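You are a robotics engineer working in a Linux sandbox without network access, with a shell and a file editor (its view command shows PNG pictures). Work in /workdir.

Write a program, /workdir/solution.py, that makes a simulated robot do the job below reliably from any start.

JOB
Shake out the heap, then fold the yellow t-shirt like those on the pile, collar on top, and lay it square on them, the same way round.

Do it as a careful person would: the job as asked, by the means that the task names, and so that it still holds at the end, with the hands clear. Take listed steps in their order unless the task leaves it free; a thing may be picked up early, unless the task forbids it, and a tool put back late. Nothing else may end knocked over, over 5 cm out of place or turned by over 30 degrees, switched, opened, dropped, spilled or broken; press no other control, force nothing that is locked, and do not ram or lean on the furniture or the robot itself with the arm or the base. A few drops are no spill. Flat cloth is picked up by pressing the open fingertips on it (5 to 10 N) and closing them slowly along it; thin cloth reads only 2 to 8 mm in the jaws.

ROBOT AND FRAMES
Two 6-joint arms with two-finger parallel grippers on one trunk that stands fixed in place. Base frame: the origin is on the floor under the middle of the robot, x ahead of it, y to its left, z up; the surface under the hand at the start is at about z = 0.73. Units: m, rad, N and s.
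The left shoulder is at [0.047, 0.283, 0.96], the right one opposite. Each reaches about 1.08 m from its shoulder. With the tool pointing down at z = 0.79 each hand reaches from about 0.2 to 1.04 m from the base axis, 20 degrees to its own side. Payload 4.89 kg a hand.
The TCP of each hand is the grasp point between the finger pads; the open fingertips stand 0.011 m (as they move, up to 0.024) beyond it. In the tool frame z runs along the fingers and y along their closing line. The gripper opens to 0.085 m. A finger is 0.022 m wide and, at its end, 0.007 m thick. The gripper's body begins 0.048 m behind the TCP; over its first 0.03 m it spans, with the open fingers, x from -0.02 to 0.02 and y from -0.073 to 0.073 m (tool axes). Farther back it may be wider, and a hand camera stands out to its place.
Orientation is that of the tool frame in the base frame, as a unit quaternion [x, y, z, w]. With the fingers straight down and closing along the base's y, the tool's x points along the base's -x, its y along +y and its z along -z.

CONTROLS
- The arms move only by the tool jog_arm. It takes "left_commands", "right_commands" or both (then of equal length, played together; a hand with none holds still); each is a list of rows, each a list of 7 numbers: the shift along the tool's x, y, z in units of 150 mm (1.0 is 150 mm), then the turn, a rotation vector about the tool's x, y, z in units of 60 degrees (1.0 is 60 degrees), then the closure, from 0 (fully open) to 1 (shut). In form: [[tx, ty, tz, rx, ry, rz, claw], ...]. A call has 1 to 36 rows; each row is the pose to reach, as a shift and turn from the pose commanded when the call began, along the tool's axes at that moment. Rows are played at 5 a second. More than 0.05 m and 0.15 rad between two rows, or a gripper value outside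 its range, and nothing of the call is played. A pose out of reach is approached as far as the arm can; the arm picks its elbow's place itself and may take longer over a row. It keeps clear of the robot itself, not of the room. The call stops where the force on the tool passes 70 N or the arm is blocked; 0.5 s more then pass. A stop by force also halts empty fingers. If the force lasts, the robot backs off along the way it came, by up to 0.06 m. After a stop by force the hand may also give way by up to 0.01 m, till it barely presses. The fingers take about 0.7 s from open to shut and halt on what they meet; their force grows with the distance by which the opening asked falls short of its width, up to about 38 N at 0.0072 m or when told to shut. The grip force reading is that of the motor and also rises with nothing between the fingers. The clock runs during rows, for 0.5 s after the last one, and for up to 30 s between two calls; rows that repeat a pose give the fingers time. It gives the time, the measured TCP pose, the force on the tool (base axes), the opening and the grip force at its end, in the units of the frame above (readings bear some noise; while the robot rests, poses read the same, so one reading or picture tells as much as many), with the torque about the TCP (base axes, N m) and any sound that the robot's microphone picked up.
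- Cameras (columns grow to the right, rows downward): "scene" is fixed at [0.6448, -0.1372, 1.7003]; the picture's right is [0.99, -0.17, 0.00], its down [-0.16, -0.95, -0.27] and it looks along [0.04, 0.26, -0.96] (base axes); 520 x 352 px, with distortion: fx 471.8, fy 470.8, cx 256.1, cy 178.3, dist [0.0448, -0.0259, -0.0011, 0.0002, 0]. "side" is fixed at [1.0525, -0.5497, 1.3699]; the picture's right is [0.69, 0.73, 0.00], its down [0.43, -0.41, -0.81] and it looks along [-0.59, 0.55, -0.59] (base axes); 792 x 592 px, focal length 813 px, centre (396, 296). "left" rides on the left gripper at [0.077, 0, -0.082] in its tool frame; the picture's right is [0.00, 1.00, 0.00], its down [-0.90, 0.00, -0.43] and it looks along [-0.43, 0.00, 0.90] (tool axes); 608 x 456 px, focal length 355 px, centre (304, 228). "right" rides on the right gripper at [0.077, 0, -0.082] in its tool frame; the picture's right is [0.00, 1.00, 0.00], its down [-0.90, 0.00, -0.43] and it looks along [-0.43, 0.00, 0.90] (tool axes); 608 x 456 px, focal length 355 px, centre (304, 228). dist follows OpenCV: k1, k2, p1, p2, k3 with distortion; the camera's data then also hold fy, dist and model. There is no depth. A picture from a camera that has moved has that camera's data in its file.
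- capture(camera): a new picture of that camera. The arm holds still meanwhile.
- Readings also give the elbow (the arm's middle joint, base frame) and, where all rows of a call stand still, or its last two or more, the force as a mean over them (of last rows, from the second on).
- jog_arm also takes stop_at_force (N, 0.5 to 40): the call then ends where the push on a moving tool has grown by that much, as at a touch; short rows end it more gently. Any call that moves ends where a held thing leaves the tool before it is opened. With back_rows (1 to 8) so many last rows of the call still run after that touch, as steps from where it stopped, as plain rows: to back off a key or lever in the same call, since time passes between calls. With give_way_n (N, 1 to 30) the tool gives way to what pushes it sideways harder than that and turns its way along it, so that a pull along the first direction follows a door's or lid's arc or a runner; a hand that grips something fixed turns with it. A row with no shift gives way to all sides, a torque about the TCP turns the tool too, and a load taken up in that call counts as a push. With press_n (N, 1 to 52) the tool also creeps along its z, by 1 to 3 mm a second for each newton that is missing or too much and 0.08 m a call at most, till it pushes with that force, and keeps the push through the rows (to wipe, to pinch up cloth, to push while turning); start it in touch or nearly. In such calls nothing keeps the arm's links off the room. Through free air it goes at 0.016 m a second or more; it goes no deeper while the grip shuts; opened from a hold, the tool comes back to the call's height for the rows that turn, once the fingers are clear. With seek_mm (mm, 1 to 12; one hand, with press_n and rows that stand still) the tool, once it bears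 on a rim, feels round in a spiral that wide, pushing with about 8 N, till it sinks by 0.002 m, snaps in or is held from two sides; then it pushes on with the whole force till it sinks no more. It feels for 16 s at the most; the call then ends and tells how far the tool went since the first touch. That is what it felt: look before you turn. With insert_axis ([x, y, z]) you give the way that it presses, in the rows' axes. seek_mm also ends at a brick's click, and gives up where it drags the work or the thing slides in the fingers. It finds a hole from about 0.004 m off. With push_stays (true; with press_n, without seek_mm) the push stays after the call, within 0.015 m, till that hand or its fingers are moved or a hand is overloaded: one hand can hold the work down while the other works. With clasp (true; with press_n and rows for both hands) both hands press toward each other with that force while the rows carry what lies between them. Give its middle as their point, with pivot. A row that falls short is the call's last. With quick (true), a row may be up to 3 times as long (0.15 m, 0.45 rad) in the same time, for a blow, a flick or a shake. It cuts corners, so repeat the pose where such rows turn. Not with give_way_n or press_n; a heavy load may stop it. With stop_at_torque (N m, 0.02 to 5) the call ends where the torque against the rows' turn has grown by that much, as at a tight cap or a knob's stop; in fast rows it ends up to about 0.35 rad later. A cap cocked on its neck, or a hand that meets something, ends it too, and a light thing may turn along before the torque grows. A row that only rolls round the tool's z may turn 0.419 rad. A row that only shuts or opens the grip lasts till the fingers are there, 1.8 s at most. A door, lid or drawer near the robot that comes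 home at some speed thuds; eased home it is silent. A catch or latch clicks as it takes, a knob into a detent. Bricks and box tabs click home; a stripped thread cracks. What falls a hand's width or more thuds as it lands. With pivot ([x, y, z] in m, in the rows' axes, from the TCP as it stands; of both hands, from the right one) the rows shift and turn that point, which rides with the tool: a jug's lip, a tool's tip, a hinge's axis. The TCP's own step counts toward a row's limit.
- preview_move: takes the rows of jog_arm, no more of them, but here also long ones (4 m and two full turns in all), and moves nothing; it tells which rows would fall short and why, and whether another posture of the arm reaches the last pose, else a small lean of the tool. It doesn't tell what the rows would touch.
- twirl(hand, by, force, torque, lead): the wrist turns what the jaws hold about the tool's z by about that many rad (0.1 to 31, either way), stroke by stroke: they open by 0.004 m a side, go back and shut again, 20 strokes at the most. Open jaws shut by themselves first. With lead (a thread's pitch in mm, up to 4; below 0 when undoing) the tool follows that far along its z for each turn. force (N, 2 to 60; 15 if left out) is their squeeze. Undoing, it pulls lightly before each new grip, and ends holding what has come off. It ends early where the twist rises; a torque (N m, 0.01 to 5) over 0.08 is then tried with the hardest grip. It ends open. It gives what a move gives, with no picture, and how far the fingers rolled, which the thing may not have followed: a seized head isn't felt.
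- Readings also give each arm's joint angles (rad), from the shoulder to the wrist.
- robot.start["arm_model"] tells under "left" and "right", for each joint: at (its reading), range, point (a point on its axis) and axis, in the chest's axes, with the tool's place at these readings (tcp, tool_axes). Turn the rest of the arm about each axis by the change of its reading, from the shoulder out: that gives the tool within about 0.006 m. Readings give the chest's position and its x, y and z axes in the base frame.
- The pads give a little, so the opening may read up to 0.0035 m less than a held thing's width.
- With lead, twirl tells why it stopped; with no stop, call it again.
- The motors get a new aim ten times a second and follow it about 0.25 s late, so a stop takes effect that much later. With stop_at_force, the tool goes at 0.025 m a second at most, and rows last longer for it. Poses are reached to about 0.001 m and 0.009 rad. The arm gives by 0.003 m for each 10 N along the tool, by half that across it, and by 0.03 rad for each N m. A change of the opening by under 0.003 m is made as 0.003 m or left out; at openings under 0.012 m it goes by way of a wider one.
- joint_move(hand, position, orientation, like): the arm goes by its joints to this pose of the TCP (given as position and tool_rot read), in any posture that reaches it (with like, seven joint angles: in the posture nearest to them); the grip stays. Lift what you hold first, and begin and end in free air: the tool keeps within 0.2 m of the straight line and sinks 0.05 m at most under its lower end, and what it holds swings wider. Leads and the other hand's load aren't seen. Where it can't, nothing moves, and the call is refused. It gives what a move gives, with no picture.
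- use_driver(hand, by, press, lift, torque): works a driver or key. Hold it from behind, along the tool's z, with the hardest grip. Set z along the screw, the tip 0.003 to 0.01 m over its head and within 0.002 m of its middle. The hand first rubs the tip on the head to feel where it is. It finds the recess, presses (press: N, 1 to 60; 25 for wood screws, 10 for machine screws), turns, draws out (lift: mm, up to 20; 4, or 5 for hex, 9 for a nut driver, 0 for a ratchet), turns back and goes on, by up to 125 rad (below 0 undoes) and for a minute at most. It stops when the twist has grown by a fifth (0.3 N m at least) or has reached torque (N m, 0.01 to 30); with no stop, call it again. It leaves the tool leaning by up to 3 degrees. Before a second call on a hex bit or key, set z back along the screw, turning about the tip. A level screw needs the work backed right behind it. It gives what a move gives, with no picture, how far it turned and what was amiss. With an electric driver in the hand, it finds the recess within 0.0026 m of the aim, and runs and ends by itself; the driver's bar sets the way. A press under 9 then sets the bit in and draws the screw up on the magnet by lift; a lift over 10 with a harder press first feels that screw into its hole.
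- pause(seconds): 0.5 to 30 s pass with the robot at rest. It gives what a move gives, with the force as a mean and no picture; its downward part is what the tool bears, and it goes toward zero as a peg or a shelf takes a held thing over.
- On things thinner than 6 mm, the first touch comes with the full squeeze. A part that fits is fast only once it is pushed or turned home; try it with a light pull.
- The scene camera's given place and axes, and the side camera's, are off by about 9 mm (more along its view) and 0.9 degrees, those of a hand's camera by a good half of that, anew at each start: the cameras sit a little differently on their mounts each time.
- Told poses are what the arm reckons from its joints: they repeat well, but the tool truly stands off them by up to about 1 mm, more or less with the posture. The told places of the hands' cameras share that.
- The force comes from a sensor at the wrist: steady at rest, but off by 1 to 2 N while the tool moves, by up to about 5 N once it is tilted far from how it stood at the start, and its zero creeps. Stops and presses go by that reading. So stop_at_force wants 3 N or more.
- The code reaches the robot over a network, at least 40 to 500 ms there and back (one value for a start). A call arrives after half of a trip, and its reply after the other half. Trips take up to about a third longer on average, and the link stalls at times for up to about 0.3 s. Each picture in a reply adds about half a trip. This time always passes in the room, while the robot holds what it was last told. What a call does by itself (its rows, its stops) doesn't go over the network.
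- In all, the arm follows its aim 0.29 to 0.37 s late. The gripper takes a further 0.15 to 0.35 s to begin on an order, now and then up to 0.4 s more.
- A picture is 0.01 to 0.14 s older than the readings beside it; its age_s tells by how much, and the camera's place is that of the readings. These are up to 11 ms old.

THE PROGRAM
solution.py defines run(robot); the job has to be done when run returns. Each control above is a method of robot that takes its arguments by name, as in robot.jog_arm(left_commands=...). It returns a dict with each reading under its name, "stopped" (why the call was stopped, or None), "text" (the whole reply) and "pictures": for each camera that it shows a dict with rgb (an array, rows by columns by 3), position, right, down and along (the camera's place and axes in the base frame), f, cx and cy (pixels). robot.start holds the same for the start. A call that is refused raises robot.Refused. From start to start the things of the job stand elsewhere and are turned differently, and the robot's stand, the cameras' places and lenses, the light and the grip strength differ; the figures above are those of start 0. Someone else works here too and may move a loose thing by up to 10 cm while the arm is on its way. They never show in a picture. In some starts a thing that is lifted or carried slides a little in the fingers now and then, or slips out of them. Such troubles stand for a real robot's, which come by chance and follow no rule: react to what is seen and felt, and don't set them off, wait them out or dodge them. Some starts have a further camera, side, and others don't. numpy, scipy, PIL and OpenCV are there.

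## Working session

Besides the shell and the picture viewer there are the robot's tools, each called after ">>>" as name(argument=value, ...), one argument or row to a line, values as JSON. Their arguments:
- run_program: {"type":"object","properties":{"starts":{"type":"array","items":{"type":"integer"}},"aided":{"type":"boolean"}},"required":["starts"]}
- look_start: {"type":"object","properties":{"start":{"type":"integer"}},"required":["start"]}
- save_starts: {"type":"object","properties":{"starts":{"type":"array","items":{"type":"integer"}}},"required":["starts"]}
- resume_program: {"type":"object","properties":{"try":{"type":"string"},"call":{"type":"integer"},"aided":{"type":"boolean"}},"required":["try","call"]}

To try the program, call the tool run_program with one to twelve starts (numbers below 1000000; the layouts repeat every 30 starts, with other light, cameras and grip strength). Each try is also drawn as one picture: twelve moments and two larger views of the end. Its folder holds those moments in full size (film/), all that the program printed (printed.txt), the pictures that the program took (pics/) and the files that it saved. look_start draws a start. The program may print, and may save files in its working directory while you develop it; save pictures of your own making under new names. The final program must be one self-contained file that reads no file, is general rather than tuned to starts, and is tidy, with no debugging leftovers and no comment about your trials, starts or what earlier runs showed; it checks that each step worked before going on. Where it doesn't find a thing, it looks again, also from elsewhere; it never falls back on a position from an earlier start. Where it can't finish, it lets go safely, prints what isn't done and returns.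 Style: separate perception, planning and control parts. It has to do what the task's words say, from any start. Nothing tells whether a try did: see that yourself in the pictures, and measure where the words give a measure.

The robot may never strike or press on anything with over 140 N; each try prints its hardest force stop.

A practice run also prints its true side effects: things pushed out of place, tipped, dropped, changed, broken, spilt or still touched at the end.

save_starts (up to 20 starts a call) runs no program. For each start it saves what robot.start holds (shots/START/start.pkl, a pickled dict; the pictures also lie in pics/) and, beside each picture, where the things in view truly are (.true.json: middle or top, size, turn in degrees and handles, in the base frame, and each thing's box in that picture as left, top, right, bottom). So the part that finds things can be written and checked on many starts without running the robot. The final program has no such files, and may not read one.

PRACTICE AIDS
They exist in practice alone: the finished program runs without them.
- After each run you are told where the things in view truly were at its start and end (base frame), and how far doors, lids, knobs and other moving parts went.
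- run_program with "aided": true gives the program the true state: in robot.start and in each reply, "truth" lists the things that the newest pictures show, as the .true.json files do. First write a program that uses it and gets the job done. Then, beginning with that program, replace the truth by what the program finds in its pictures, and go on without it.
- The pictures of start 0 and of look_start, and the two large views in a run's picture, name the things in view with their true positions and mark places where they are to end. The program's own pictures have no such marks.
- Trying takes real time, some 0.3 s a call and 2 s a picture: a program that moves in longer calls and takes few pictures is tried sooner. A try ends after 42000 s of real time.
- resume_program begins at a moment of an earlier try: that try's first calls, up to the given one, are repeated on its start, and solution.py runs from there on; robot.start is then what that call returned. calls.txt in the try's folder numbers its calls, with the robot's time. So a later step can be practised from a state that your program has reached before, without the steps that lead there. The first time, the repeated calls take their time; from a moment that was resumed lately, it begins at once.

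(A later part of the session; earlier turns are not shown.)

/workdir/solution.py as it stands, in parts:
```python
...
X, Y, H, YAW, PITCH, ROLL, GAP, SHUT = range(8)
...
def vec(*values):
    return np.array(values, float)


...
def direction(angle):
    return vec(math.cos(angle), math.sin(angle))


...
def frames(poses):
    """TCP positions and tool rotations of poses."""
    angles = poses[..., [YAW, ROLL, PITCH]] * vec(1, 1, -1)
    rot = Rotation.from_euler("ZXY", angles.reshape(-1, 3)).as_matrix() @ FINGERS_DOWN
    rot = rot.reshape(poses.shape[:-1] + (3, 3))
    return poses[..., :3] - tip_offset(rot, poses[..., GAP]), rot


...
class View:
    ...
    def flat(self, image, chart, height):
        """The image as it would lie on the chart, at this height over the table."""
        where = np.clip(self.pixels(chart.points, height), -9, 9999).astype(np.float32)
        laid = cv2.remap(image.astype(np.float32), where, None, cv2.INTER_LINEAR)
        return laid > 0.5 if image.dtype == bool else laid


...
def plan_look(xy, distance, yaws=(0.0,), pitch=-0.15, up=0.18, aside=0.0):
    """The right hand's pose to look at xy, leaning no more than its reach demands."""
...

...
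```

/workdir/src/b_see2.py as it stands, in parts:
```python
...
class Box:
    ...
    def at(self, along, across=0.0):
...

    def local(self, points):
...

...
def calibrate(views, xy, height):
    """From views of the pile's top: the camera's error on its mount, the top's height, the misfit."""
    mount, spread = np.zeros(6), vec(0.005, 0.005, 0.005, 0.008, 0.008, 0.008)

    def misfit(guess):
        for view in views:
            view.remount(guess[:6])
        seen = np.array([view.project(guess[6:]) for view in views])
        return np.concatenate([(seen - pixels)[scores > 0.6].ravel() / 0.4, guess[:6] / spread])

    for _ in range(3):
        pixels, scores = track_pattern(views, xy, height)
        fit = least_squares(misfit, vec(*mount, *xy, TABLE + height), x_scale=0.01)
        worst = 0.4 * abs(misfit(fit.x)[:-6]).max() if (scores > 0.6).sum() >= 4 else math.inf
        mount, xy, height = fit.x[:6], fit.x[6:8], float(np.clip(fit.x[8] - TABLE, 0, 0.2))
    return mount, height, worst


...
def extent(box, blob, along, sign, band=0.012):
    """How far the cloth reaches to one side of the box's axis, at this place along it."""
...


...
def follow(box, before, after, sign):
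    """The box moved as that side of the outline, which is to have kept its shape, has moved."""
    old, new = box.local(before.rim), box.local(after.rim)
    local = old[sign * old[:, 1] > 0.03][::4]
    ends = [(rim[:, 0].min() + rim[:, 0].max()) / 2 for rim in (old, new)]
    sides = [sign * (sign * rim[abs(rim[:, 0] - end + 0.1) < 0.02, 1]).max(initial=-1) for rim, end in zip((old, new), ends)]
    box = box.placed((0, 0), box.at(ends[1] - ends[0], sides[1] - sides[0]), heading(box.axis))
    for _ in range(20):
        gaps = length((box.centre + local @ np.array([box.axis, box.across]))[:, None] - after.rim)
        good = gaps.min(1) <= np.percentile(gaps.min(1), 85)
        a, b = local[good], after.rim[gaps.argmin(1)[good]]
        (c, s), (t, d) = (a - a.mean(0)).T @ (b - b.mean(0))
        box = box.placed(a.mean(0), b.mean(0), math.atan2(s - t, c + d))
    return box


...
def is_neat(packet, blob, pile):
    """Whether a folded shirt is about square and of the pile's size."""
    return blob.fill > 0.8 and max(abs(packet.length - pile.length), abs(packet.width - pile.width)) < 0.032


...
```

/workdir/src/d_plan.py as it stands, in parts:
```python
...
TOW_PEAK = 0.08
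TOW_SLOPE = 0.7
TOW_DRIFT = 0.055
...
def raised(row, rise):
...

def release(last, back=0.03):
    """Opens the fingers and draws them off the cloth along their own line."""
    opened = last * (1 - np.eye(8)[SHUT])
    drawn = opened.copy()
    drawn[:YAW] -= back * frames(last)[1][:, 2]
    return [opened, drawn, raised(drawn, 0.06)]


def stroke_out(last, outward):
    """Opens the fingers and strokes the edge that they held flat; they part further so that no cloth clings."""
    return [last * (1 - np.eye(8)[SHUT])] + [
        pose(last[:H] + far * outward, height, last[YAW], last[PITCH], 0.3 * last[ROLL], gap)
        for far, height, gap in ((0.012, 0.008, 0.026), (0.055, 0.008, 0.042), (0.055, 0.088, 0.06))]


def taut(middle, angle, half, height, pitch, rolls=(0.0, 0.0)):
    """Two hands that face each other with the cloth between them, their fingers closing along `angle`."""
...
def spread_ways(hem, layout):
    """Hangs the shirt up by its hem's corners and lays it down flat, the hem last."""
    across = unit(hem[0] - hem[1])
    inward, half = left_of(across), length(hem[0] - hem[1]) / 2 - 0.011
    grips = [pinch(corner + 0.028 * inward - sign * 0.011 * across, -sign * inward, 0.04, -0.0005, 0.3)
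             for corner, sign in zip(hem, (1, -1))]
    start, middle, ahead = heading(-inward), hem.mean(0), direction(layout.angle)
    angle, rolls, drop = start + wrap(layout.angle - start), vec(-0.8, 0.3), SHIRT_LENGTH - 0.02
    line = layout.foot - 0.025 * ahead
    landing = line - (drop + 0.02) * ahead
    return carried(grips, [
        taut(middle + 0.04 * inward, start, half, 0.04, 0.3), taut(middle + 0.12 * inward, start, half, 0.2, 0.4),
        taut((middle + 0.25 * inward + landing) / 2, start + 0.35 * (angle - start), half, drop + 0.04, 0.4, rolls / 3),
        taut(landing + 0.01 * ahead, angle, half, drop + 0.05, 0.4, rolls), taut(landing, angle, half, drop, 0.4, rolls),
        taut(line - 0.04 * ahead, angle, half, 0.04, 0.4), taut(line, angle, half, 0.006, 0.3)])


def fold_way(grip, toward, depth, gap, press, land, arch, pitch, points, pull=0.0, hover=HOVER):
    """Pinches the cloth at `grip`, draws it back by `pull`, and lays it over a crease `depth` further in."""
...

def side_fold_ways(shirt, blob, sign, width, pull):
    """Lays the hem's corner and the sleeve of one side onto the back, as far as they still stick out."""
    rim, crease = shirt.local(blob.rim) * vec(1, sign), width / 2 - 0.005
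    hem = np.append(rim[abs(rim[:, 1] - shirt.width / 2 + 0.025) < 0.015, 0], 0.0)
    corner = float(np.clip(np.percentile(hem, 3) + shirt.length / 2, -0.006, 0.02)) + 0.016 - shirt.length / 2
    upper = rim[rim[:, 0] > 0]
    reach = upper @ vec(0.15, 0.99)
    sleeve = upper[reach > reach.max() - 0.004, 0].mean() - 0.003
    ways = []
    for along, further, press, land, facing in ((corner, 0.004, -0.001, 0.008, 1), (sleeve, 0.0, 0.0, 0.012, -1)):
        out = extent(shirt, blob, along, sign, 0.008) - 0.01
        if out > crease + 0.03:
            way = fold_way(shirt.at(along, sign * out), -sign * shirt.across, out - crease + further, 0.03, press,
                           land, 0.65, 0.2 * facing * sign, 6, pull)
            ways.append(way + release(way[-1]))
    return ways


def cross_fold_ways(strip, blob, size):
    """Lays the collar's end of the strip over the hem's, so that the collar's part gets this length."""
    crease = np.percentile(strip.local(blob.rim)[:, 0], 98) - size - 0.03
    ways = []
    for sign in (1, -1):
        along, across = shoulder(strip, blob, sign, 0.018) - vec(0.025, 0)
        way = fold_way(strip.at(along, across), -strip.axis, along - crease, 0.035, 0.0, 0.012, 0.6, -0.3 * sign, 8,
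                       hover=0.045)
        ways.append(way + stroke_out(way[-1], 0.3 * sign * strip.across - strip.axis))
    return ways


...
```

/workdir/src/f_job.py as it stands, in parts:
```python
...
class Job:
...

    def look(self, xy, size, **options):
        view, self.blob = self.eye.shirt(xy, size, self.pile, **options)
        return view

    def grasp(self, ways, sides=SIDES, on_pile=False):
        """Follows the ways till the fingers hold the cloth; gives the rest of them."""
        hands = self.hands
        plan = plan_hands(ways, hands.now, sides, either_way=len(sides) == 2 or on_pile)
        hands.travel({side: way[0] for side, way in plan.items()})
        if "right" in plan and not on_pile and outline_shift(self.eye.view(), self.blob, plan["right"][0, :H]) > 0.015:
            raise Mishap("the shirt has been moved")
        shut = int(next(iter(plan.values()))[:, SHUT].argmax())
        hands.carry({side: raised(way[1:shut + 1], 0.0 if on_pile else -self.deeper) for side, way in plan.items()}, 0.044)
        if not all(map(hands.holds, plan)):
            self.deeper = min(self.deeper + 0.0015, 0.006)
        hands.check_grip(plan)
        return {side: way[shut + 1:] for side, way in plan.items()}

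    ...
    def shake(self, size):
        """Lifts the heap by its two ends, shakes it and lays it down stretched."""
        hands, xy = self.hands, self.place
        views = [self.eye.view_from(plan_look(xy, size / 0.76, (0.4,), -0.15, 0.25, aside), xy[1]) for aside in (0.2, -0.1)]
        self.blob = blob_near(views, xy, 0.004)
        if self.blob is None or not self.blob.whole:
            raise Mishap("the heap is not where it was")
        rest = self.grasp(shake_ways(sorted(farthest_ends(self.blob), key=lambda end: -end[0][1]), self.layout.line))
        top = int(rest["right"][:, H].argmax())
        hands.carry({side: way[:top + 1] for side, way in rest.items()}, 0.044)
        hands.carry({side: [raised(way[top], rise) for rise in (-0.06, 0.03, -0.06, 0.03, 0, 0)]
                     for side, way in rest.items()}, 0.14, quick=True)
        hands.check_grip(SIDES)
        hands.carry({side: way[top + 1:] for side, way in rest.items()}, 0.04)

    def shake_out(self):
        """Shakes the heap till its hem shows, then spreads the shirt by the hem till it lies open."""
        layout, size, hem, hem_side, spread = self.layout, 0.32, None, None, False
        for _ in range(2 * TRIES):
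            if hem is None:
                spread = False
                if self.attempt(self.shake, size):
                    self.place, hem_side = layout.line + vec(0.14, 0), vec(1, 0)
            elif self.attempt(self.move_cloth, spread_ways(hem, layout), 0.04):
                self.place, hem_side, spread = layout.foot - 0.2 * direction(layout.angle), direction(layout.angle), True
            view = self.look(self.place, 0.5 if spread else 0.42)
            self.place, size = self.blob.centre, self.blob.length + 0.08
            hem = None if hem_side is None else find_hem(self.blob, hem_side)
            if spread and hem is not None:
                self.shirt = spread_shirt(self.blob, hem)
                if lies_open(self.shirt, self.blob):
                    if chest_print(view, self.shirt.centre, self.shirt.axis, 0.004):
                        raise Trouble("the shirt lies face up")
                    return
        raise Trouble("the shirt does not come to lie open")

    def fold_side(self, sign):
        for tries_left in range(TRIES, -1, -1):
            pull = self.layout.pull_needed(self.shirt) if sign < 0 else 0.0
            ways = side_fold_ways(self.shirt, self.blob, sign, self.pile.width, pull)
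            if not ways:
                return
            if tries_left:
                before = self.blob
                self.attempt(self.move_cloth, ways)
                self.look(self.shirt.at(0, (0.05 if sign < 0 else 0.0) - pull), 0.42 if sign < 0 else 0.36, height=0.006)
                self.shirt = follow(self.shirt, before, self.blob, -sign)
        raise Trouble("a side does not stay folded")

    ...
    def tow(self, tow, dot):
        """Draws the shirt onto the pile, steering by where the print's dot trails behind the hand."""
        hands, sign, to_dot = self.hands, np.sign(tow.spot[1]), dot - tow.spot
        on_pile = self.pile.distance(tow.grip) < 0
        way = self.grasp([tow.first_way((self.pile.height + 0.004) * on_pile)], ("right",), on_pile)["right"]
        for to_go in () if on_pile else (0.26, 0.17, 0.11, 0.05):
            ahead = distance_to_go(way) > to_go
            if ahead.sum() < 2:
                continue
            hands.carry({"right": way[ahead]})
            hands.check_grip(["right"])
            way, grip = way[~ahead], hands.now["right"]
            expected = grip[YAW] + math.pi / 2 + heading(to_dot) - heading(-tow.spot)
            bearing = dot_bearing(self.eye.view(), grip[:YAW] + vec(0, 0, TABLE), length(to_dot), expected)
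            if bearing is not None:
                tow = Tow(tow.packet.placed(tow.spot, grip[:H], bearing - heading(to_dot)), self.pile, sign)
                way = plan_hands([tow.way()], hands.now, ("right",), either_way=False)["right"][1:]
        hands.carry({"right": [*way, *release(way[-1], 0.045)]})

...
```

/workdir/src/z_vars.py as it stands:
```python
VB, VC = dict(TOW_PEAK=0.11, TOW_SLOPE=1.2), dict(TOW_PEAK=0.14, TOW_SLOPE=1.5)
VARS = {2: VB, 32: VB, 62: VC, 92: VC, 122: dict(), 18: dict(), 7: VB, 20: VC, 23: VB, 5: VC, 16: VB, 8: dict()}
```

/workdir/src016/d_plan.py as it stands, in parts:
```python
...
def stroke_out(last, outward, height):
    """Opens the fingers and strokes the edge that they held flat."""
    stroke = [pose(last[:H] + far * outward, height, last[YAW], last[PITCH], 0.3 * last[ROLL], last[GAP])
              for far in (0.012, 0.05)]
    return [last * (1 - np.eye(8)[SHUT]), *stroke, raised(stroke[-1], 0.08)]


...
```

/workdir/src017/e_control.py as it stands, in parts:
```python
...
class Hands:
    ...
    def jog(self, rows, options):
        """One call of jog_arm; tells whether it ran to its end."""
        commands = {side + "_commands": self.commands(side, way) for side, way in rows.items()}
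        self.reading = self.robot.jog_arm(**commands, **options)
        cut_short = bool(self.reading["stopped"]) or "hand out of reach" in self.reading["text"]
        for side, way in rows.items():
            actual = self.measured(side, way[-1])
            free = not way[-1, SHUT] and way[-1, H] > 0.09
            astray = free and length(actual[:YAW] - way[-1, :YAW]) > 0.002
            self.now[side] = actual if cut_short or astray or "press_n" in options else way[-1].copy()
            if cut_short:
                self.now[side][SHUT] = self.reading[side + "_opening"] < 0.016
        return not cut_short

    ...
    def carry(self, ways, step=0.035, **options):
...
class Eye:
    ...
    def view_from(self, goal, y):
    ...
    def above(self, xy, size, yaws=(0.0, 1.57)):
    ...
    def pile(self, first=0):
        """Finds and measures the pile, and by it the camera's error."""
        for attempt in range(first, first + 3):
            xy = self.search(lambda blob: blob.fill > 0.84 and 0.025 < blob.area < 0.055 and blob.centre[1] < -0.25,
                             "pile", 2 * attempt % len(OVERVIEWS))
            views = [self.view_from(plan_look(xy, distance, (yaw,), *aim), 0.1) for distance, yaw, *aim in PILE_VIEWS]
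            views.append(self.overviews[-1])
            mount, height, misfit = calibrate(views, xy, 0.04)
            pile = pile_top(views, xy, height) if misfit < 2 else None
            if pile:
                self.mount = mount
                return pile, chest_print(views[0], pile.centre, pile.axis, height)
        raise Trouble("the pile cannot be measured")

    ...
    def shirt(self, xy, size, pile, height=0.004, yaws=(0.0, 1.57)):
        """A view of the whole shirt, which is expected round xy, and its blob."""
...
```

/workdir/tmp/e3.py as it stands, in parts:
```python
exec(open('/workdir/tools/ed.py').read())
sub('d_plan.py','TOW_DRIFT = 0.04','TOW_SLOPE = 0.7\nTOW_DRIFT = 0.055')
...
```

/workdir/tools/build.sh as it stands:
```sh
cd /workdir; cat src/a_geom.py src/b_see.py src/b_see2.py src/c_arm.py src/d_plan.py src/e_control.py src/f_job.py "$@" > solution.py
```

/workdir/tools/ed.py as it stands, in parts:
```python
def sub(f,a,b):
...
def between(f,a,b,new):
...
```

View /workdir/tmp/a.png

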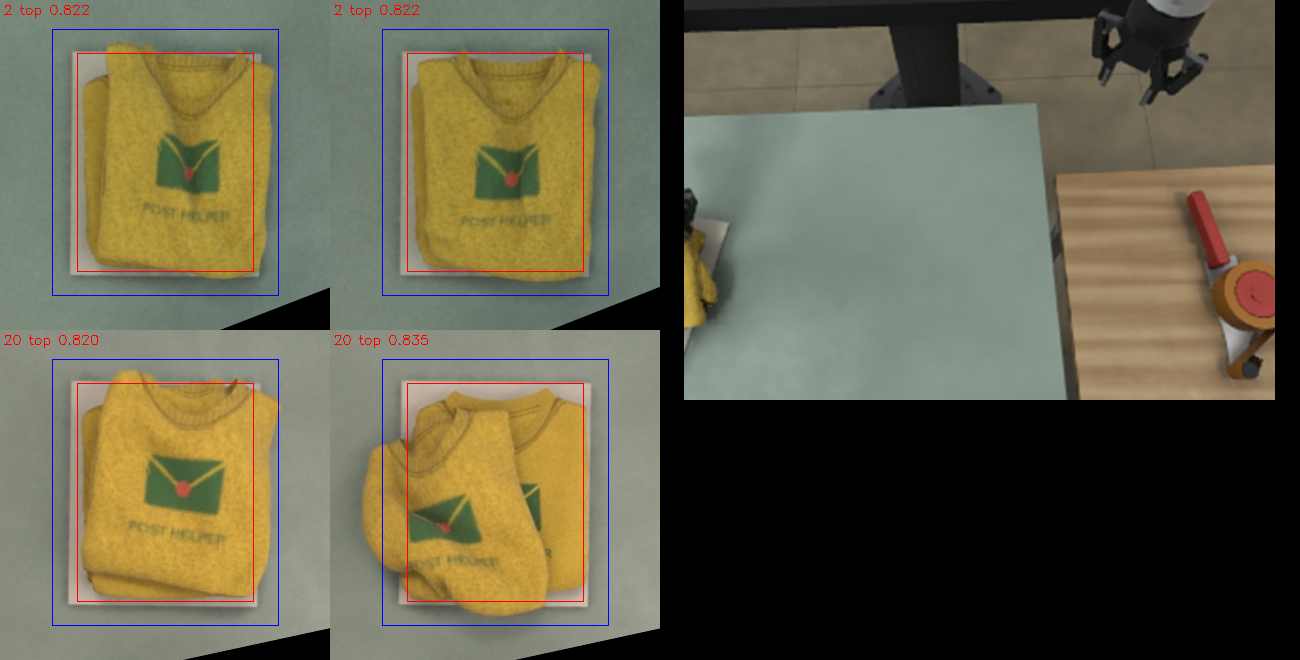

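```bash
cd /workdir; for r in runs/01[4-7]_* runs/020_*; do n=$(grep -c "^laid" $r/log.txt); if [ $n -gt 1 ]; then echo "== $r $(grep '^pile' $r/log.txt | head -1 | cut -d']' -f2 | cut -c1-32)"; awk '/^laid/{f=1; sub(/.*0.0000 /,""); print "   laid",$0} f&&/^#.* T [0-9]+ rows/&&!/ l\[/{print "      ",$7,$8,$9,$10,$11,$12,$13,$14,$15,$16}' $r/log.txt; fi; done 2>/dev/null | cut -c1-120 | tail -80
```

```text
== runs/014_start23  -0.0464 0.2128 0.1760 0.0426 [-
   laid [-0.0105, -0.0238] -0.101 0.0348
       r[0.558, -0.338, 0.064, -0.812, -0.0, 0.0] f[0.0, -0.0, 0.0] o0.0604
       r[0.557, -0.338, 0.048, -0.815, -0.0, 0.0] f[-2.0, 0.0, 4.0] o0.0000
       r[0.557, -0.338, 0.149, -0.815, 0.004, 0.002] f[-0.0, -1.0, -0.0] o0.0600
   laid [-0.009, -0.023] -0.129 0.0372
       r[0.561, -0.335, 0.064, -0.845, -0.002, -0.001] f[-0.0, -1.0, 1.0] o0.0604
       r[0.561, -0.335, 0.049, -0.845, -0.001, 0.002] f[-3.0, 1.0, 5.0] o0.0000
       r[0.562, -0.335, 0.148, -0.845, 0.0, 0.004] f[-1.0, -0.0, 0.0] o0.0604
   laid [-0.0072, -0.0226] -0.1757 0.0422
       r[0.567, -0.331, 0.063, -0.892, -0.0, -0.004] f[-0.0, -1.0, 0.0] o0.0604
       r[0.568, -0.33, 0.047, -0.892, -0.0, 0.0] f[-1.0, -0.0, 3.0] o0.0000
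       r[0.567, -0.331, 0.149, -0.889, 0.002, 0.001] f[-0.0, -1.0, 0.0] o0.0600
   laid [-0.0062, -0.0216] -0.1637 0.0398
== runs/014_start7  -0.2572 0.2144 0.1775 0.0426 [0
   laid [0.0104, -0.0246] 0.2195 0.0501
       r[0.543, -0.31, 0.065, -0.705, -0.002, -0.001] f[0.0, 0.0, -0.0] o0.0604
       r[0.543, -0.309, 0.044, -0.707, 0.004, -0.0] f[-1.0, -0.0, 7.0] o0.0000
       r[0.542, -0.31, 0.148, -0.707, 0.004, 0.001] f[-0.0, -0.0, -1.0] o0.0597
   laid [0.0092, -0.0262] 0.1976 0.049
       r[0.543, -0.309, 0.064, -0.724, 0.004, -0.0] f[-0.0, 1.0, -0.0] o0.0600
       r[0.543, -0.309, 0.045, -0.728, 0.004, 0.001] f[-1.0, -0.0, 6.0] o0.0000
       r[0.544, -0.309, 0.149, -0.726, 0.006, -0.004] f[1.0, -0.0, -1.0] o0.0612
   laid [0.0101, -0.026] 0.2047 0.0496
       r[0.545, -0.309, 0.064, -0.715, -0.001, 0.002] f[0.0, 0.0, -0.0] o0.0600
       r[0.544, -0.309, 0.046, -0.719, 0.002, 0.001] f[-2.0, 0.0, 5.0] o0.0000
       r[0.544, -0.309, 0.15, -0.718, -0.001, 0.002] f[1.0, 0.0, -1.0] o0.0612
   laid [0.0104, -0.0262] 0.2241 0.0522
== runs/015_start7  -0.2559 0.2143 0.1774 0.0426 [0
   laid [0.012, -0.0029] -0.1458 0.0261
       r[0.581, -0.26, 0.049, -1.063, 0.752, -0.002] f[4.0, -1.0, 2.0] o0.0032
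       r[0.553, -0.232, 0.151, -1.01, 0.751, 0.001] f[3.0, -2.0, 2.0] o0.0352
   laid [0.0055, -0.0008] -0.0987 0.0148
== runs/016_start16  0.2538 0.2144 0.1797 0.0421 [0.
   laid [0.0054, -0.0234] -0.2101 0.0483
       r[0.603, -0.826, 0.057, 0.909, 0.002, -0.019] f[3.0, -3.0, 18.0] o0.0040
       r[0.578, -0.82, 0.16, 0.965, 0.0, -0.181] f[0.0, 0.0, -1.0] o0.0348
   laid [-0.0115, -0.0014] -0.1118 0.0229
== runs/016_start18  -0.2395 0.2128 0.1767 0.0422 [0
   laid [0.0078, -0.0194] -0.1433 0.0356
       r[0.534, -0.727, 0.058, 0.518, 0.004, -0.024] f[2.0, -4.0, 21.0] o0.0065
       r[0.521, -0.714, 0.159, 0.544, 0.001, -0.139] f[-1.0, 0.0, -0.0] o0.0352
   laid [-0.0066, -0.0019] -0.1003 0.0159
== runs/016_start19  0.3777 0.2149 0.1785 0.0426 [0.
   laid [0.0191, 0.0034] -0.1095 0.03
       r[0.374, -0.577, 0.057, 1.13, 0.303, 0.005] f[-9.0, 11.0, 27.0] o0.0068
       r[0.356, -0.6, 0.158, 1.205, 0.298, -0.147] f[0.0, 0.0, 1.0] o0.0348
   laid [-0.0023, 0.0533] 0.0809 0.0621
       r[0.396, -0.704, 0.06, -0.399, -0.0, -0.008] f[-10.0, -4.0, 27.0] o0.0064
       r[0.407, -0.751, 0.158, -0.275, 0.002, 0.35] f[-0.0, -0.0, 0.0] o0.0356
   laid [-0.0391, 0.0183] 0.3023 0.0718
== runs/016_start5  0.3188 0.2142 0.1788 0.0424 [-0
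   laid [0.0159, 0.0048] -0.0133 0.0171
       r[0.678, -0.822, 0.06, -0.674, 0.014, 0.009] f[4.0, 5.0, 22.0] o0.0076
       r[0.669, -0.829, 0.16, -0.68, -0.003, 0.103] f[0.0, -0.0, -0.0] o0.0353
   laid [-0.0033, -0.0092] -0.0838 0.0198
== runs/017_start29  -0.0927 0.2130 0.1779 0.0427 [-
   laid [0.0247, -0.0273] -0.1002 0.0399 0.0442
       r[0.498, -0.637, 0.058, 0.763, -0.002, -0.016] f[1.0, -0.0, 22.0] o0.0065
       r[0.47, -0.618, 0.159, 0.801, -0.002, -0.232] f[0.0, 0.0, -0.0] o0.0348
   laid [0.0045, -0.0089] -0.1937 0.0341 0.0515
== runs/020_start2  -0.3662 0.2151 0.1767 0.0418 [-
   laid [-0.0003, -0.0245] -0.0598 0.0315 0.022
       r[0.664, -0.632, 0.057, 0.526, 0.005, -0.012] f[0.0, -2.0, 18.0] o0.0019
       r[0.661, -0.627, 0.159, 0.516, -0.001, -0.066] f[0.0, 0.0, -1.0] o0.0347
   laid [-0.0067, -0.0166] -0.0092 0.0177 0.0184
== runs/020_start20  -0.2078 0.2141 0.1772 0.0427 [0
   laid [0.0105, -0.0215] -0.1385 0.0373 0.0284
       r[0.599, -0.375, 0.059, 0.553, 0.007, 0.004] f[-4.0, 13.0, 27.0] o0.0044
       r[0.587, -0.371, 0.159, 0.575, 0.0, -0.134] f[-0.0, 0.0, -0.0] o0.0352
   laid [-0.027, 0.0498] 0.3402 0.091 0.0471
```

```bash
cd /workdir; cp -r src src020; cat > tmp/e4.py <<'EOF'
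exec(open('/workdir/tools/ed.py').read())
sub('d_plan.py','TOW_SLOPE = 0.7','TOW_SLOPE = 0.85')
between('d_plan.py','def release(','def stroke_out','''def release(last, back=0.03):
    """Opens the fingers and draws them off the cloth along their own line, parting them so that none clings."""
    opened = last * (1 - np.eye(8)[SHUT])
    drawn = opened.copy()
    drawn[:YAW] -= back * frames(last)[1][:, 2]
    drawn[GAP] *= 1.3
    return [opened, drawn, raised(drawn, 0.06) + 0.015 * np.eye(8)[GAP]]


''')
sub('d_plan.py','''    """Opens the fingers and strokes the edge that they held flat; they part further so that no cloth clings."""''','''    """Opens the fingers and strokes the edge that they held flat."""''')
between('d_plan.py','def side_fold_ways','def cross_fold_ways','''def side_fold_ways(shirt, blob, sign, width, pull):
    """Lays the hem's corner and the sleeve of one side onto the back, as far as they still stick out.

    A pull first draws the sleeve's slack out, and the second side makes up for a first that lies too wide."""
    rim, crease = shirt.local(blob.rim) * vec(1, sign), width / 2 - 0.005
    hem = np.append(rim[abs(rim[:, 1] - shirt.width / 2 + 0.025) < 0.015, 0], 0.0)
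    corner = float(np.clip(np.percentile(hem, 3) + shirt.length / 2, -0.006, 0.02)) + 0.016 - shirt.length / 2
    upper = rim[rim[:, 0] > 0]
    reach = upper @ vec(0.15, 0.99)
    sleeve = upper[reach > reach.max() - 0.004, 0].mean() - 0.003
    ways = []
    for along, further, press, land, facing in ((corner, 0.004, -0.001, 0.008, 1), (sleeve, 0.08 * pull, 0, 0.012, -1)):
        out = extent(shirt, blob, along, sign, 0.008) - 0.01
        if sign > 0:
            further += np.clip(extent(shirt, blob, along, -1, 0.008) - width / 2 - 0.01, 0, 0.02)
        if out > crease + 0.03:
            way = fold_way(shirt.at(along, sign * out), -sign * shirt.across, out - crease + further, 0.03, press,
                           land, 0.65, 0.2 * facing * sign, 6, pull)
            ways.append(way + release(way[-1]))
    return ways


''')
sub('f_job.py','(self.pile.height + 0.004) * on_pile','(self.pile.height + 0.008) * on_pile')
sub('b_see2.py','abs(packet.width - pile.width)) < 0.032','abs(packet.width - pile.width)) < 0.04')
sub('e_control.py','if cut_short or astray or "press_n" in options else','if cut_short or astray else')
EOF
python3 tmp/e4.py; echo "VARS = {}" > src/z_vars.py; sh tools/build.sh; awk 'length>120{print FILENAME": "FNR": "length}' solution.py; wc solution.py; python3 -m pyflakes solution.py 2>&1 | head; grep -n "yaws\|first=" src/e_control.py src/f_job.py; sh tools/build.sh src/z_dev.py src/z_vars.py; python3 tmp/t.py 2 7 16 18 0| cut -c1-110; cat tools/fin.py
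```

```text
solution.py: 434: 125
solution.py: 785: 121
solution.py: 1085: 123
solution.py: 1114: 124
solution.py: 1135: 121
solution.py: 1156: 121
 1266  7666 61835 solution.py
python3.13: No module named pyflakes
src/e_control.py:103:    def above(self, xy, size, yaws=(0.0, 1.57)):
src/e_control.py:104:        return self.view_from(plan_look(xy, size / 0.76, yaws), xy[1])
src/e_control.py:106:    def search(self, wanted, name, first=0):
src/e_control.py:115:    def pile(self, first=0):
src/e_control.py:132:    def shirt(self, xy, size, pile, height=0.004, yaws=(0.0, 1.57)):
src/e_control.py:135:            view = self.above(xy, size, yaws)
The shirt lies folded on the pile.
2 151 2s a80 p0.08 S1:9 S2:11 F1:10 F2:22 X:4 T:19 far 0.64 left 0.21 [1.2,0.8,0.8,0.4,-0.41,-0.8,-0.8,-0.8,-0
The shirt lies folded on the pile.
7 140 3s a90 p0.08 S1:40 S2:4 F1:18 F2:32 X:14 T:11 far 0.56 left 0.31 [0.98,0.8,0.8,0.22,-0.76,-0.8,-0.8,-0.8
The shirt lies folded on the pile.
16 152 2s a70 p0.08 S1:18 S2:15 F1:10 F2:12 X:2 T:62 far 0.55 left 0.22 [0.99,0.77,0.55,0.23,-0.12,-0.43,-0.68
The shirt lies folded on the pile.
18 149 2s a75 p0.00 S1:44 S2:1 F1:5 F2:10 X:9 T:62 far 0.66 left 0.24 [1.1,0.8,0.74,0.2,-0.44,-0.8,-0.8,-0.8,-
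The shirt lies folded on the pile.
0 146 3s a75 p0.08 S1:45 S2:15 F1:8 F2:30 X:4 T:62 far 0.55 left 0.26 [0.97,0.65,0.44,0.13,-0.19,-0.49,-0.7,-0
exec(open('/workdir/tools/sheet.py').read())
def pile_of(r):
    l=[l for l in open(r+'/log.txt') if l.startswith('pile ')][-1]
    c=json.loads(l[l.index('['):l.index(']')+1]); t=l[l.index(']')+1:].split()
    return Box(vec(*c),direction(float(t[0])),(float(t[1]),float(t[2])),float(t[3]))
def final(r,size=330,k=-3,tag='T'):
    L=[x for x in shots(r) if x['tag']==tag and x['cam']=='right']
    if len(L)<max(1,abs(k)): return np.zeros((size,size,3),np.uint8)
    P=pile_of(r); v=View(pic(L[k]),mount_of(r)); ch=Chart(P.centre,0.17,0.34/size,P.axis)
    im=up(v.flat(v.rgb,ch,0.058))[:size,:size].copy()
    B=Box(P.at(0.003),P.axis,(0.224,0.182))
    poly(im,ch,B.corners(),(255,0,0)); poly(im,ch,B.corners(0.025),(0,0,255))
    return label(im,r.split('start')[1]+' top %.3f'%shirt(L[k])['top_z'] if shirt(L[k]) else r.split('start')[1])
```

```bash
cd /workdir; cat > tmp/e5.py <<'EOF'
exec(open('/workdir/tools/ed.py').read())
sub('b_see2.py','''    sides = [sign * (sign * rim[abs(rim[:, 0] - end + 0.1) < 0.02, 1]).max(initial=-1) for rim, end in zip((old, new), ends)]''',
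'''    sides = [sign * (sign * rim[abs(rim[:, 0] - end + 0.1) < 0.02, 1]).max(initial=-1)
             for rim, end in zip((old, new), ends)]''')
sub('d_plan.py','''        taut((middle + 0.25 * inward + landing) / 2, start + 0.35 * (angle - start), half, drop + 0.04, 0.4, rolls / 3),
        taut(landing + 0.01 * ahead, angle, half, drop + 0.05, 0.4, rolls), taut(landing, angle, half, drop, 0.4, rolls),
''','''        taut((middle + 0.25 * inward + landing) / 2, start + 0.35 * (angle - start), half, drop + 0.04, 0.4, rolls / 3),
        taut(landing + 0.01 * ahead, angle, half, drop + 0.05, 0.4, rolls),
        taut(landing, angle, half, drop, 0.4, rolls),
''')
sub('f_job.py','''        hands.carry({side: raised(way[1:shut + 1], 0.0 if on_pile else -self.deeper) for side, way in plan.items()}, 0.044)
''','''        deeper = 0.0 if on_pile else self.deeper
        hands.carry({side: raised(way[1:shut + 1], -deeper) for side, way in plan.items()}, 0.044)
''')
sub('f_job.py','''        views = [self.eye.view_from(plan_look(xy, size / 0.76, (0.4,), -0.15, 0.25, aside), xy[1]) for aside in (0.2, -0.1)]
''','''        views = [self.eye.view_from(plan_look(xy, size / 0.76, (0.4,), -0.15, 0.25, aside), xy[1])
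                 for aside in (0.2, -0.1)]
''')
sub('f_job.py','''                self.place, hem_side, spread = layout.foot - 0.2 * direction(layout.angle), direction(layout.angle), True
''','''                hem_side, spread = direction(layout.angle), True
                self.place = layout.foot - 0.2 * hem_side
''')
sub('f_job.py','''                self.look(self.shirt.at(0, (0.05 if sign < 0 else 0.0) - pull), 0.42 if sign < 0 else 0.36, height=0.006)
''','''                aside, size = (0.05, 0.42) if sign < 0 else (0.0, 0.36)
                self.look(self.shirt.at(0, aside - pull), size, 0.006)
''')
sub('f_job.py','''    def look(self, xy, size, **options):
        view, self.blob = self.eye.shirt(xy, size, self.pile, **options)
''','''    def look(self, xy, size, height=0.004):
        view, self.blob = self.eye.shirt(xy, size, height, self.pile)
''')
sub('e_control.py','''    def above(self, xy, size, yaws=(0.0, 1.57)):
        return self.view_from(plan_look(xy, size / 0.76, yaws), xy[1])''','''    def above(self, xy, size):
        return self.view_from(plan_look(xy, size / 0.76, (0.0, 1.57)), xy[1])''')
sub('e_control.py','def shirt(self, xy, size, pile, height=0.004, yaws=(0.0, 1.57)):','def shirt(self, xy, size, height, pile):')
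sub('e_control.py','self.above(xy, size, yaws)','self.above(xy, size)')
sub('e_control.py','def pile(self, first=0):','def pile(self):')
sub('e_control.py','range(first, first + 3)','range(3)')
EOF
python3 tmp/e5.py; sh tools/build.sh; awk 'length>120{print FILENAME": "FNR": "length}' solution.py; sh tools/build.sh src/z_dev.py src/z_vars.py; python3 tmp/t.py 2 7 16 | cut -c1-110
```

```text
The shirt lies folded on the pile.
2 151 2s a80 p0.08 S1:9 S2:11 F1:10 F2:22 X:4 T:19 far 0.64 left 0.21 [1.2,0.8,0.8,0.4,-0.41,-0.8,-0.8,-0.8,-0
The shirt lies folded on the pile.
7 140 3s a90 p0.08 S1:40 S2:4 F1:18 F2:32 X:14 T:11 far 0.56 left 0.31 [0.98,0.8,0.8,0.22,-0.76,-0.8,-0.8,-0.8
The shirt lies folded on the pile.
16 152 2s a70 p0.08 S1:18 S2:15 F1:10 F2:12 X:2 T:62 far 0.55 left 0.22 [0.99,0.77,0.55,0.23,-0.12,-0.43,-0.68
```

>>> run_program(
  starts=[30,31,36,41,43,44,45,49,52,54,55,58],
  aided=true,
)

```text
start 30: the program ran to its end; ended at 202 s after 71 calls; force stops 0; side effects: none; picture: runs/021_start30/film.png
truly, at the start (base frame, m): yellow t-shirt middle [0.791, -0.098, 0.762], its own corners (two of the hem, then the upper outer ends) [[0.716, -0.074, 0.731], [0.786, -0.092, 0.731], [0.801, -0.208, 0.731], [0.769, -0.007, 0.731]], the middle of its top edge [0.861, -0.15, 0.735], 20% lying open; red tape gun middle [0.756, 0.374, 0.759], turned 10.0 degrees
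truly, at the end (base frame, m): yellow t-shirt middle [0.671, -0.757, 0.793], its own corners (two of the hem, then the upper outer ends) [[0.693, -0.708, 0.797], [0.747, -0.759, 0.796], [0.679, -0.811, 0.793], [0.722, -0.749, 0.795]], the middle of its top edge [0.789, -0.742, 0.781], 29% lying open; folded yellow t-shirt middle [0.685, -0.762, 0.769], turned -77.0 degrees; folded yellow t-shirt middle [0.689, -0.755, 0.748], turned -80.0 degrees; pile board middle [0.689, -0.756, 0.734], turned -79.0 degrees; red tape gun middle [0.756, 0.374, 0.759], turned 10.0 degrees
The shirt lies folded on the pile.

start 31: the program ran to its end; ended at 203 s after 71 calls; force stops 0; side effects: none; picture: runs/021_start31/film.png
truly, at the start (base frame, m): yellow t-shirt middle [0.728, -0.103, 0.762], its own corners (two of the hem, then the upper outer ends) [[0.65, -0.089, 0.731], [0.723, -0.098, 0.731], [0.752, -0.211, 0.731], [0.693, -0.016, 0.731]], the middle of its top edge [0.804, -0.145, 0.735], 20% lying open; red tape gun middle [0.656, 0.374, 0.759], turned 10.0 degrees; folded yellow t-shirt middle [0.521, -0.663, 0.769], turned -103.0 degrees; folded yellow t-shirt middle [0.528, -0.659, 0.748], turned -106.0 degrees; pile board middle [0.527, -0.66, 0.734], turned -104.0 degrees
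truly, at the end (base frame, m): yellow t-shirt middle [0.51, -0.661, 0.794], its own corners (two of the hem, then the upper outer ends) [[0.593, -0.63, 0.792], [0.563, -0.714, 0.794], [0.482, -0.726, 0.792], [0.546, -0.661, 0.786]], the middle of its top edge [0.621, -0.686, 0.781], 28% lying open; folded yellow t-shirt middle [0.521, -0.664, 0.769], turned -103.0 degrees; folded yellow t-shirt middle [0.528, -0.659, 0.748], turned -106.0 degrees; pile board middle [0.527, -0.66, 0.734], turned -104.0 degrees; red tape gun middle [0.656, 0.374, 0.759], turned 10.0 degrees
The shirt lies folded on the pile.

start 36: the program ran to its end; ended at 178 s after 72 calls; force stops 0; side effects: none; picture: runs/021_start36/film.png
truly, at the start (base frame, m): yellow t-shirt middle [0.691, -0.089, 0.762], its own corners (two of the hem, then the upper outer ends) [[0.613, -0.102, 0.731], [0.684, -0.086, 0.731], [0.75, -0.183, 0.731], [0.629, -0.018, 0.731]], the middle of its top edge [0.776, -0.104, 0.735], 21% lying open; red tape gun middle [0.606, 0.374, 0.759], turned 10.0 degrees
truly, at the end (base frame, m): yellow t-shirt middle [0.519, -0.761, 0.793], its own corners (two of the hem, then the upper outer ends) [[0.6, -0.75, 0.793], [0.563, -0.802, 0.794], [0.53, -0.774, 0.792], [0.541, -0.799, 0.809]], the middle of its top edge [0.617, -0.818, 0.787], 29% lying open; folded yellow t-shirt middle [0.522, -0.766, 0.769], turned -115.0 degrees; folded yellow t-shirt middle [0.53, -0.763, 0.748], turned -117.0 degrees; pile board middle [0.529, -0.764, 0.734], turned -116.0 degrees; red tape gun middle [0.606, 0.374, 0.759], turned 10.0 degrees
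The shirt lies folded on the pile.

start 41: the program ran to its end; ended at 173 s after 71 calls; force stops 0; side effects: none; picture: runs/021_start41/film.png
truly, at the start (base frame, m): yellow t-shirt middle [0.768, -0.058, 0.762], its own corners (two of the hem, then the upper outer ends) [[0.694, -0.084, 0.731], [0.761, -0.056, 0.731], [0.843, -0.139, 0.731], [0.694, 0.001, 0.731]], the middle of its top edge [0.855, -0.057, 0.735], 20% lying open
truly, at the end (base frame, m): yellow t-shirt middle [0.674, -0.623, 0.794], its own corners (two of the hem, then the upper outer ends) [[0.741, -0.582, 0.792], [0.727, -0.645, 0.792], [0.673, -0.667, 0.788], [0.726, -0.666, 0.808]], the middle of its top edge [0.791, -0.623, 0.781], 27% lying open; folded yellow t-shirt middle [0.686, -0.624, 0.769], turned -89.0 degrees; folded yellow t-shirt middle [0.692, -0.618, 0.748], turned -91.0 degrees; pile board middle [0.691, -0.619, 0.734], turned -90.0 degrees; red tape gun middle [0.756, 0.424, 0.759], turned 10.0 degrees
The shirt lies folded on the pile.

start 43: the program ran to its end; ended at 169 s after 71 calls; force stops 0; side effects: none; picture: runs/021_start43/film.png
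truly, at the start (base frame, m): yellow t-shirt middle [0.613, -0.012, 0.762], its own corners (two of the hem, then the upper outer ends) [[0.535, 0.0, 0.731], [0.607, -0.007, 0.731], [0.641, -0.119, 0.731], [0.575, 0.074, 0.731]], the middle of its top edge [0.69, -0.052, 0.735], 20% lying open; red tape gun middle [0.606, 0.474, 0.759], turned 10.0 degrees
truly, at the end (base frame, m): yellow t-shirt middle [0.527, -0.526, 0.794], its own corners (two of the hem, then the upper outer ends) [[0.547, -0.45, 0.794], [0.581, -0.524, 0.796], [0.543, -0.531, 0.794], [0.574, -0.532, 0.811]], the middle of its top edge [0.629, -0.478, 0.782], 28% lying open; folded yellow t-shirt middle [0.532, -0.526, 0.769], turned -61.0 degrees; folded yellow t-shirt middle [0.534, -0.518, 0.748], turned -63.0 degrees; pile board middle [0.535, -0.519, 0.734], turned -62.0 degrees; red tape gun middle [0.606, 0.474, 0.759], turned 10.0 degrees
The shirt lies folded on the pile.

start 44: the program ran to its end; ended at 162 s after 71 calls; force stops 0; side effects: none; picture: runs/021_start44/film.png
truly, at the start (base frame, m): yellow t-shirt middle [0.566, 0.056, 0.762], its own corners (two of the hem, then the upper outer ends) [[0.492, 0.085, 0.731], [0.561, 0.062, 0.731], [0.569, -0.054, 0.731], [0.548, 0.149, 0.731]], the middle of its top edge [0.632, 0.001, 0.735], 20% lying open; red tape gun middle [0.556, 0.524, 0.759], turned 10.0 degrees; folded yellow t-shirt middle [0.488, -0.506, 0.769], turned -76.0 degrees; folded yellow t-shirt middle [0.492, -0.499, 0.748], turned -79.0 degrees
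truly, at the end (base frame, m): yellow t-shirt middle [0.485, -0.506, 0.794], its own corners (two of the hem, then the upper outer ends) [[0.531, -0.449, 0.794], [0.552, -0.519, 0.797], [0.517, -0.58, 0.786], [0.469, -0.446, 0.789]], the middle of its top edge [0.598, -0.49, 0.781], 27% lying open; folded yellow t-shirt middle [0.488, -0.507, 0.769], turned -76.0 degrees; folded yellow t-shirt middle [0.492, -0.499, 0.748], turned -79.0 degrees; pile board middle [0.492, -0.501, 0.734], turned -78.0 degrees; red tape gun middle [0.556, 0.524, 0.759], turned 10.0 degrees
The shirt lies folded on the pile.

start 45: the program ran to its end; ended at 174 s after 72 calls; force stops 0; side effects: none; picture: runs/021_start45/film.png
truly, at the start (base frame, m): yellow t-shirt middle [0.709, 0.008, 0.762], its own corners (two of the hem, then the upper outer ends) [[0.63, 0.008, 0.731], [0.703, 0.012, 0.731], [0.754, -0.093, 0.731], [0.658, 0.088, 0.731]], the middle of its top edge [0.792, -0.018, 0.735], 20% lying open; folded yellow t-shirt middle [0.582, -0.61, 0.769], turned -110.0 degrees; folded yellow t-shirt middle [0.589, -0.606, 0.748], turned -113.0 degrees
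truly, at the end (base frame, m): yellow t-shirt middle [0.58, -0.614, 0.793], its own corners (two of the hem, then the upper outer ends) [[0.63, -0.598, 0.794], [0.623, -0.654, 0.796], [0.585, -0.61, 0.784], [0.62, -0.67, 0.81]], the middle of its top edge [0.676, -0.675, 0.779], 28% lying open; folded yellow t-shirt middle [0.578, -0.611, 0.769], turned -110.0 degrees; folded yellow t-shirt middle [0.588, -0.606, 0.748], turned -113.0 degrees; pile board middle [0.587, -0.608, 0.734], turned -111.0 degrees; red tape gun middle [0.706, 0.474, 0.759], turned 10.0 degrees
The shirt lies folded on the pile.

start 49: the program ran to its end; ended at 177 s after 71 calls; force stops 0; side effects: none; picture: runs/021_start49/film.png
truly, at the start (base frame, m): yellow t-shirt middle [0.645, -0.088, 0.762], its own corners (two of the hem, then the upper outer ends) [[0.568, -0.108, 0.731], [0.638, -0.086, 0.731], [0.712, -0.176, 0.731], [0.577, -0.023, 0.731]], the middle of its top edge [0.732, -0.095, 0.735], 20% lying open; red tape gun middle [0.606, 0.374, 0.759], turned 10.0 degrees
truly, at the end (base frame, m): yellow t-shirt middle [0.46, -0.641, 0.794], its own corners (two of the hem, then the upper outer ends) [[0.512, -0.572, 0.796], [0.517, -0.639, 0.798], [0.484, -0.701, 0.793], [0.471, -0.622, 0.796]], the middle of its top edge [0.562, -0.592, 0.781], 28% lying open; folded yellow t-shirt middle [0.469, -0.641, 0.769], turned -69.0 degrees; folded yellow t-shirt middle [0.472, -0.633, 0.748], turned -71.0 degrees; pile board middle [0.472, -0.635, 0.734], turned -70.0 degrees; red tape gun middle [0.606, 0.374, 0.759], turned 10.0 degrees
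The shirt lies folded on the pile.

start 52: the program ran to its end; ended at 190 s after 71 calls; force stops 0; side effects: none; picture: runs/021_start52/film.png
truly, at the start (base frame, m): yellow t-shirt middle [0.689, -0.05, 0.762], its own corners (two of the hem, then the upper outer ends) [[0.612, -0.071, 0.731], [0.682, -0.048, 0.731], [0.757, -0.137, 0.731], [0.62, 0.014, 0.731]], the middle of its top edge [0.776, -0.055, 0.735], 21% lying open; red tape gun middle [0.606, 0.374, 0.759], turned 10.0 degrees
truly, at the end (base frame, m): yellow t-shirt middle [0.421, -0.689, 0.793], its own corners (two of the hem, then the upper outer ends) [[0.496, -0.648, 0.789], [0.489, -0.719, 0.789], [0.424, -0.749, 0.79], [0.422, -0.641, 0.796]], the middle of its top edge [0.542, -0.683, 0.781], 29% lying open; folded yellow t-shirt middle [0.43, -0.689, 0.769], turned -88.0 degrees; folded yellow t-shirt middle [0.435, -0.683, 0.748], turned -91.0 degrees; pile board middle [0.435, -0.684, 0.734], turned -90.0 degrees; red tape gun middle [0.606, 0.374, 0.759], turned 10.0 degrees
The shirt lies folded on the pile.

start 54: the program ran to its end; ended at 198 s after 71 calls; force stops 0; side effects: none; picture: runs/021_start54/film.png
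truly, at the start (base frame, m): yellow t-shirt middle [0.6, -0.017, 0.762], its own corners (two of the hem, then the upper outer ends) [[0.526, 0.011, 0.731], [0.596, -0.01, 0.731], [0.606, -0.127, 0.731], [0.581, 0.076, 0.731]], the middle of its top edge [0.668, -0.07, 0.735], 20% lying open; red tape gun middle [0.606, 0.474, 0.759], turned 10.0 degrees; folded yellow t-shirt middle [0.535, -0.569, 0.769], turned -72.0 degrees; folded yellow t-shirt middle [0.538, -0.561, 0.748], turned -74.0 degrees; pile board middle [0.538, -0.563, 0.734], turned -73.0 degrees
truly, at the end (base frame, m): yellow t-shirt middle [0.526, -0.572, 0.792], its own corners (two of the hem, then the upper outer ends) [[0.574, -0.514, 0.792], [0.586, -0.589, 0.792], [0.55, -0.56, 0.788], [0.598, -0.586, 0.799]], the middle of its top edge [0.648, -0.549, 0.78], 31% lying open; folded yellow t-shirt middle [0.535, -0.569, 0.769], turned -72.0 degrees; folded yellow t-shirt middle [0.538, -0.561, 0.748], turned -74.0 degrees; pile board middle [0.538, -0.563, 0.734], turned -73.0 degrees; red tape gun middle [0.606, 0.474, 0.759], turned 10.0 degrees
The shirt lies folded on the pile.

start 55: the program ran to its end; ended at 196 s after 77 calls; force stops 0; side effects: none; picture: runs/021_start55/film.png
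truly, at the start (base frame, m): yellow t-shirt middle [0.794, -0.018, 0.762], its own corners (two of the hem, then the upper outer ends) [[0.717, 0.001, 0.731], [0.788, -0.012, 0.731], [0.812, -0.127, 0.731], [0.764, 0.072, 0.731]], the middle of its top edge [0.867, -0.064, 0.735], 21% lying open; red tape gun middle [0.756, 0.474, 0.759], turned 10.0 degrees
truly, at the end (base frame, m): yellow t-shirt middle [0.613, -0.556, 0.794], its own corners (two of the hem, then the upper outer ends) [[0.681, -0.491, 0.797], [0.663, -0.585, 0.802], [0.599, -0.623, 0.796], [0.636, -0.502, 0.794]], the middle of its top edge [0.72, -0.606, 0.781], 30% lying open; folded yellow t-shirt middle [0.615, -0.563, 0.769], turned -104.0 degrees; folded yellow t-shirt middle [0.625, -0.559, 0.748], turned -106.0 degrees; pile board middle [0.625, -0.561, 0.734], turned -105.0 degrees; red tape gun middle [0.756, 0.474, 0.759], turned 10.0 degrees
The shirt lies folded on the pile.

start 58: the program ran to its end; ended at 198 s after 73 calls; force stops 0; side effects: none; picture: runs/021_start58/film.png
truly, at the start (base frame, m): yellow t-shirt middle [0.708, 0.085, 0.762], its own corners (two of the hem, then the upper outer ends) [[0.631, 0.103, 0.731], [0.703, 0.091, 0.731], [0.728, -0.023, 0.731], [0.677, 0.174, 0.731]], the middle of its top edge [0.783, 0.04, 0.735], 20% lying open; red tape gun middle [0.656, 0.524, 0.759], turned 10.0 degrees
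truly, at the end (base frame, m): yellow t-shirt middle [0.477, -0.62, 0.793], its own corners (two of the hem, then the upper outer ends) [[0.529, -0.568, 0.801], [0.54, -0.635, 0.795], [0.491, -0.665, 0.789], [0.525, -0.641, 0.809]], the middle of its top edge [0.589, -0.608, 0.781], 28% lying open; folded yellow t-shirt middle [0.48, -0.623, 0.769], turned -84.0 degrees; folded yellow t-shirt middle [0.485, -0.616, 0.748], turned -86.0 degrees; pile board middle [0.485, -0.618, 0.734], turned -85.0 degrees; red tape gun middle [0.656, 0.524, 0.759], turned 10.0 degrees
The shirt lies folded on the pile.
```

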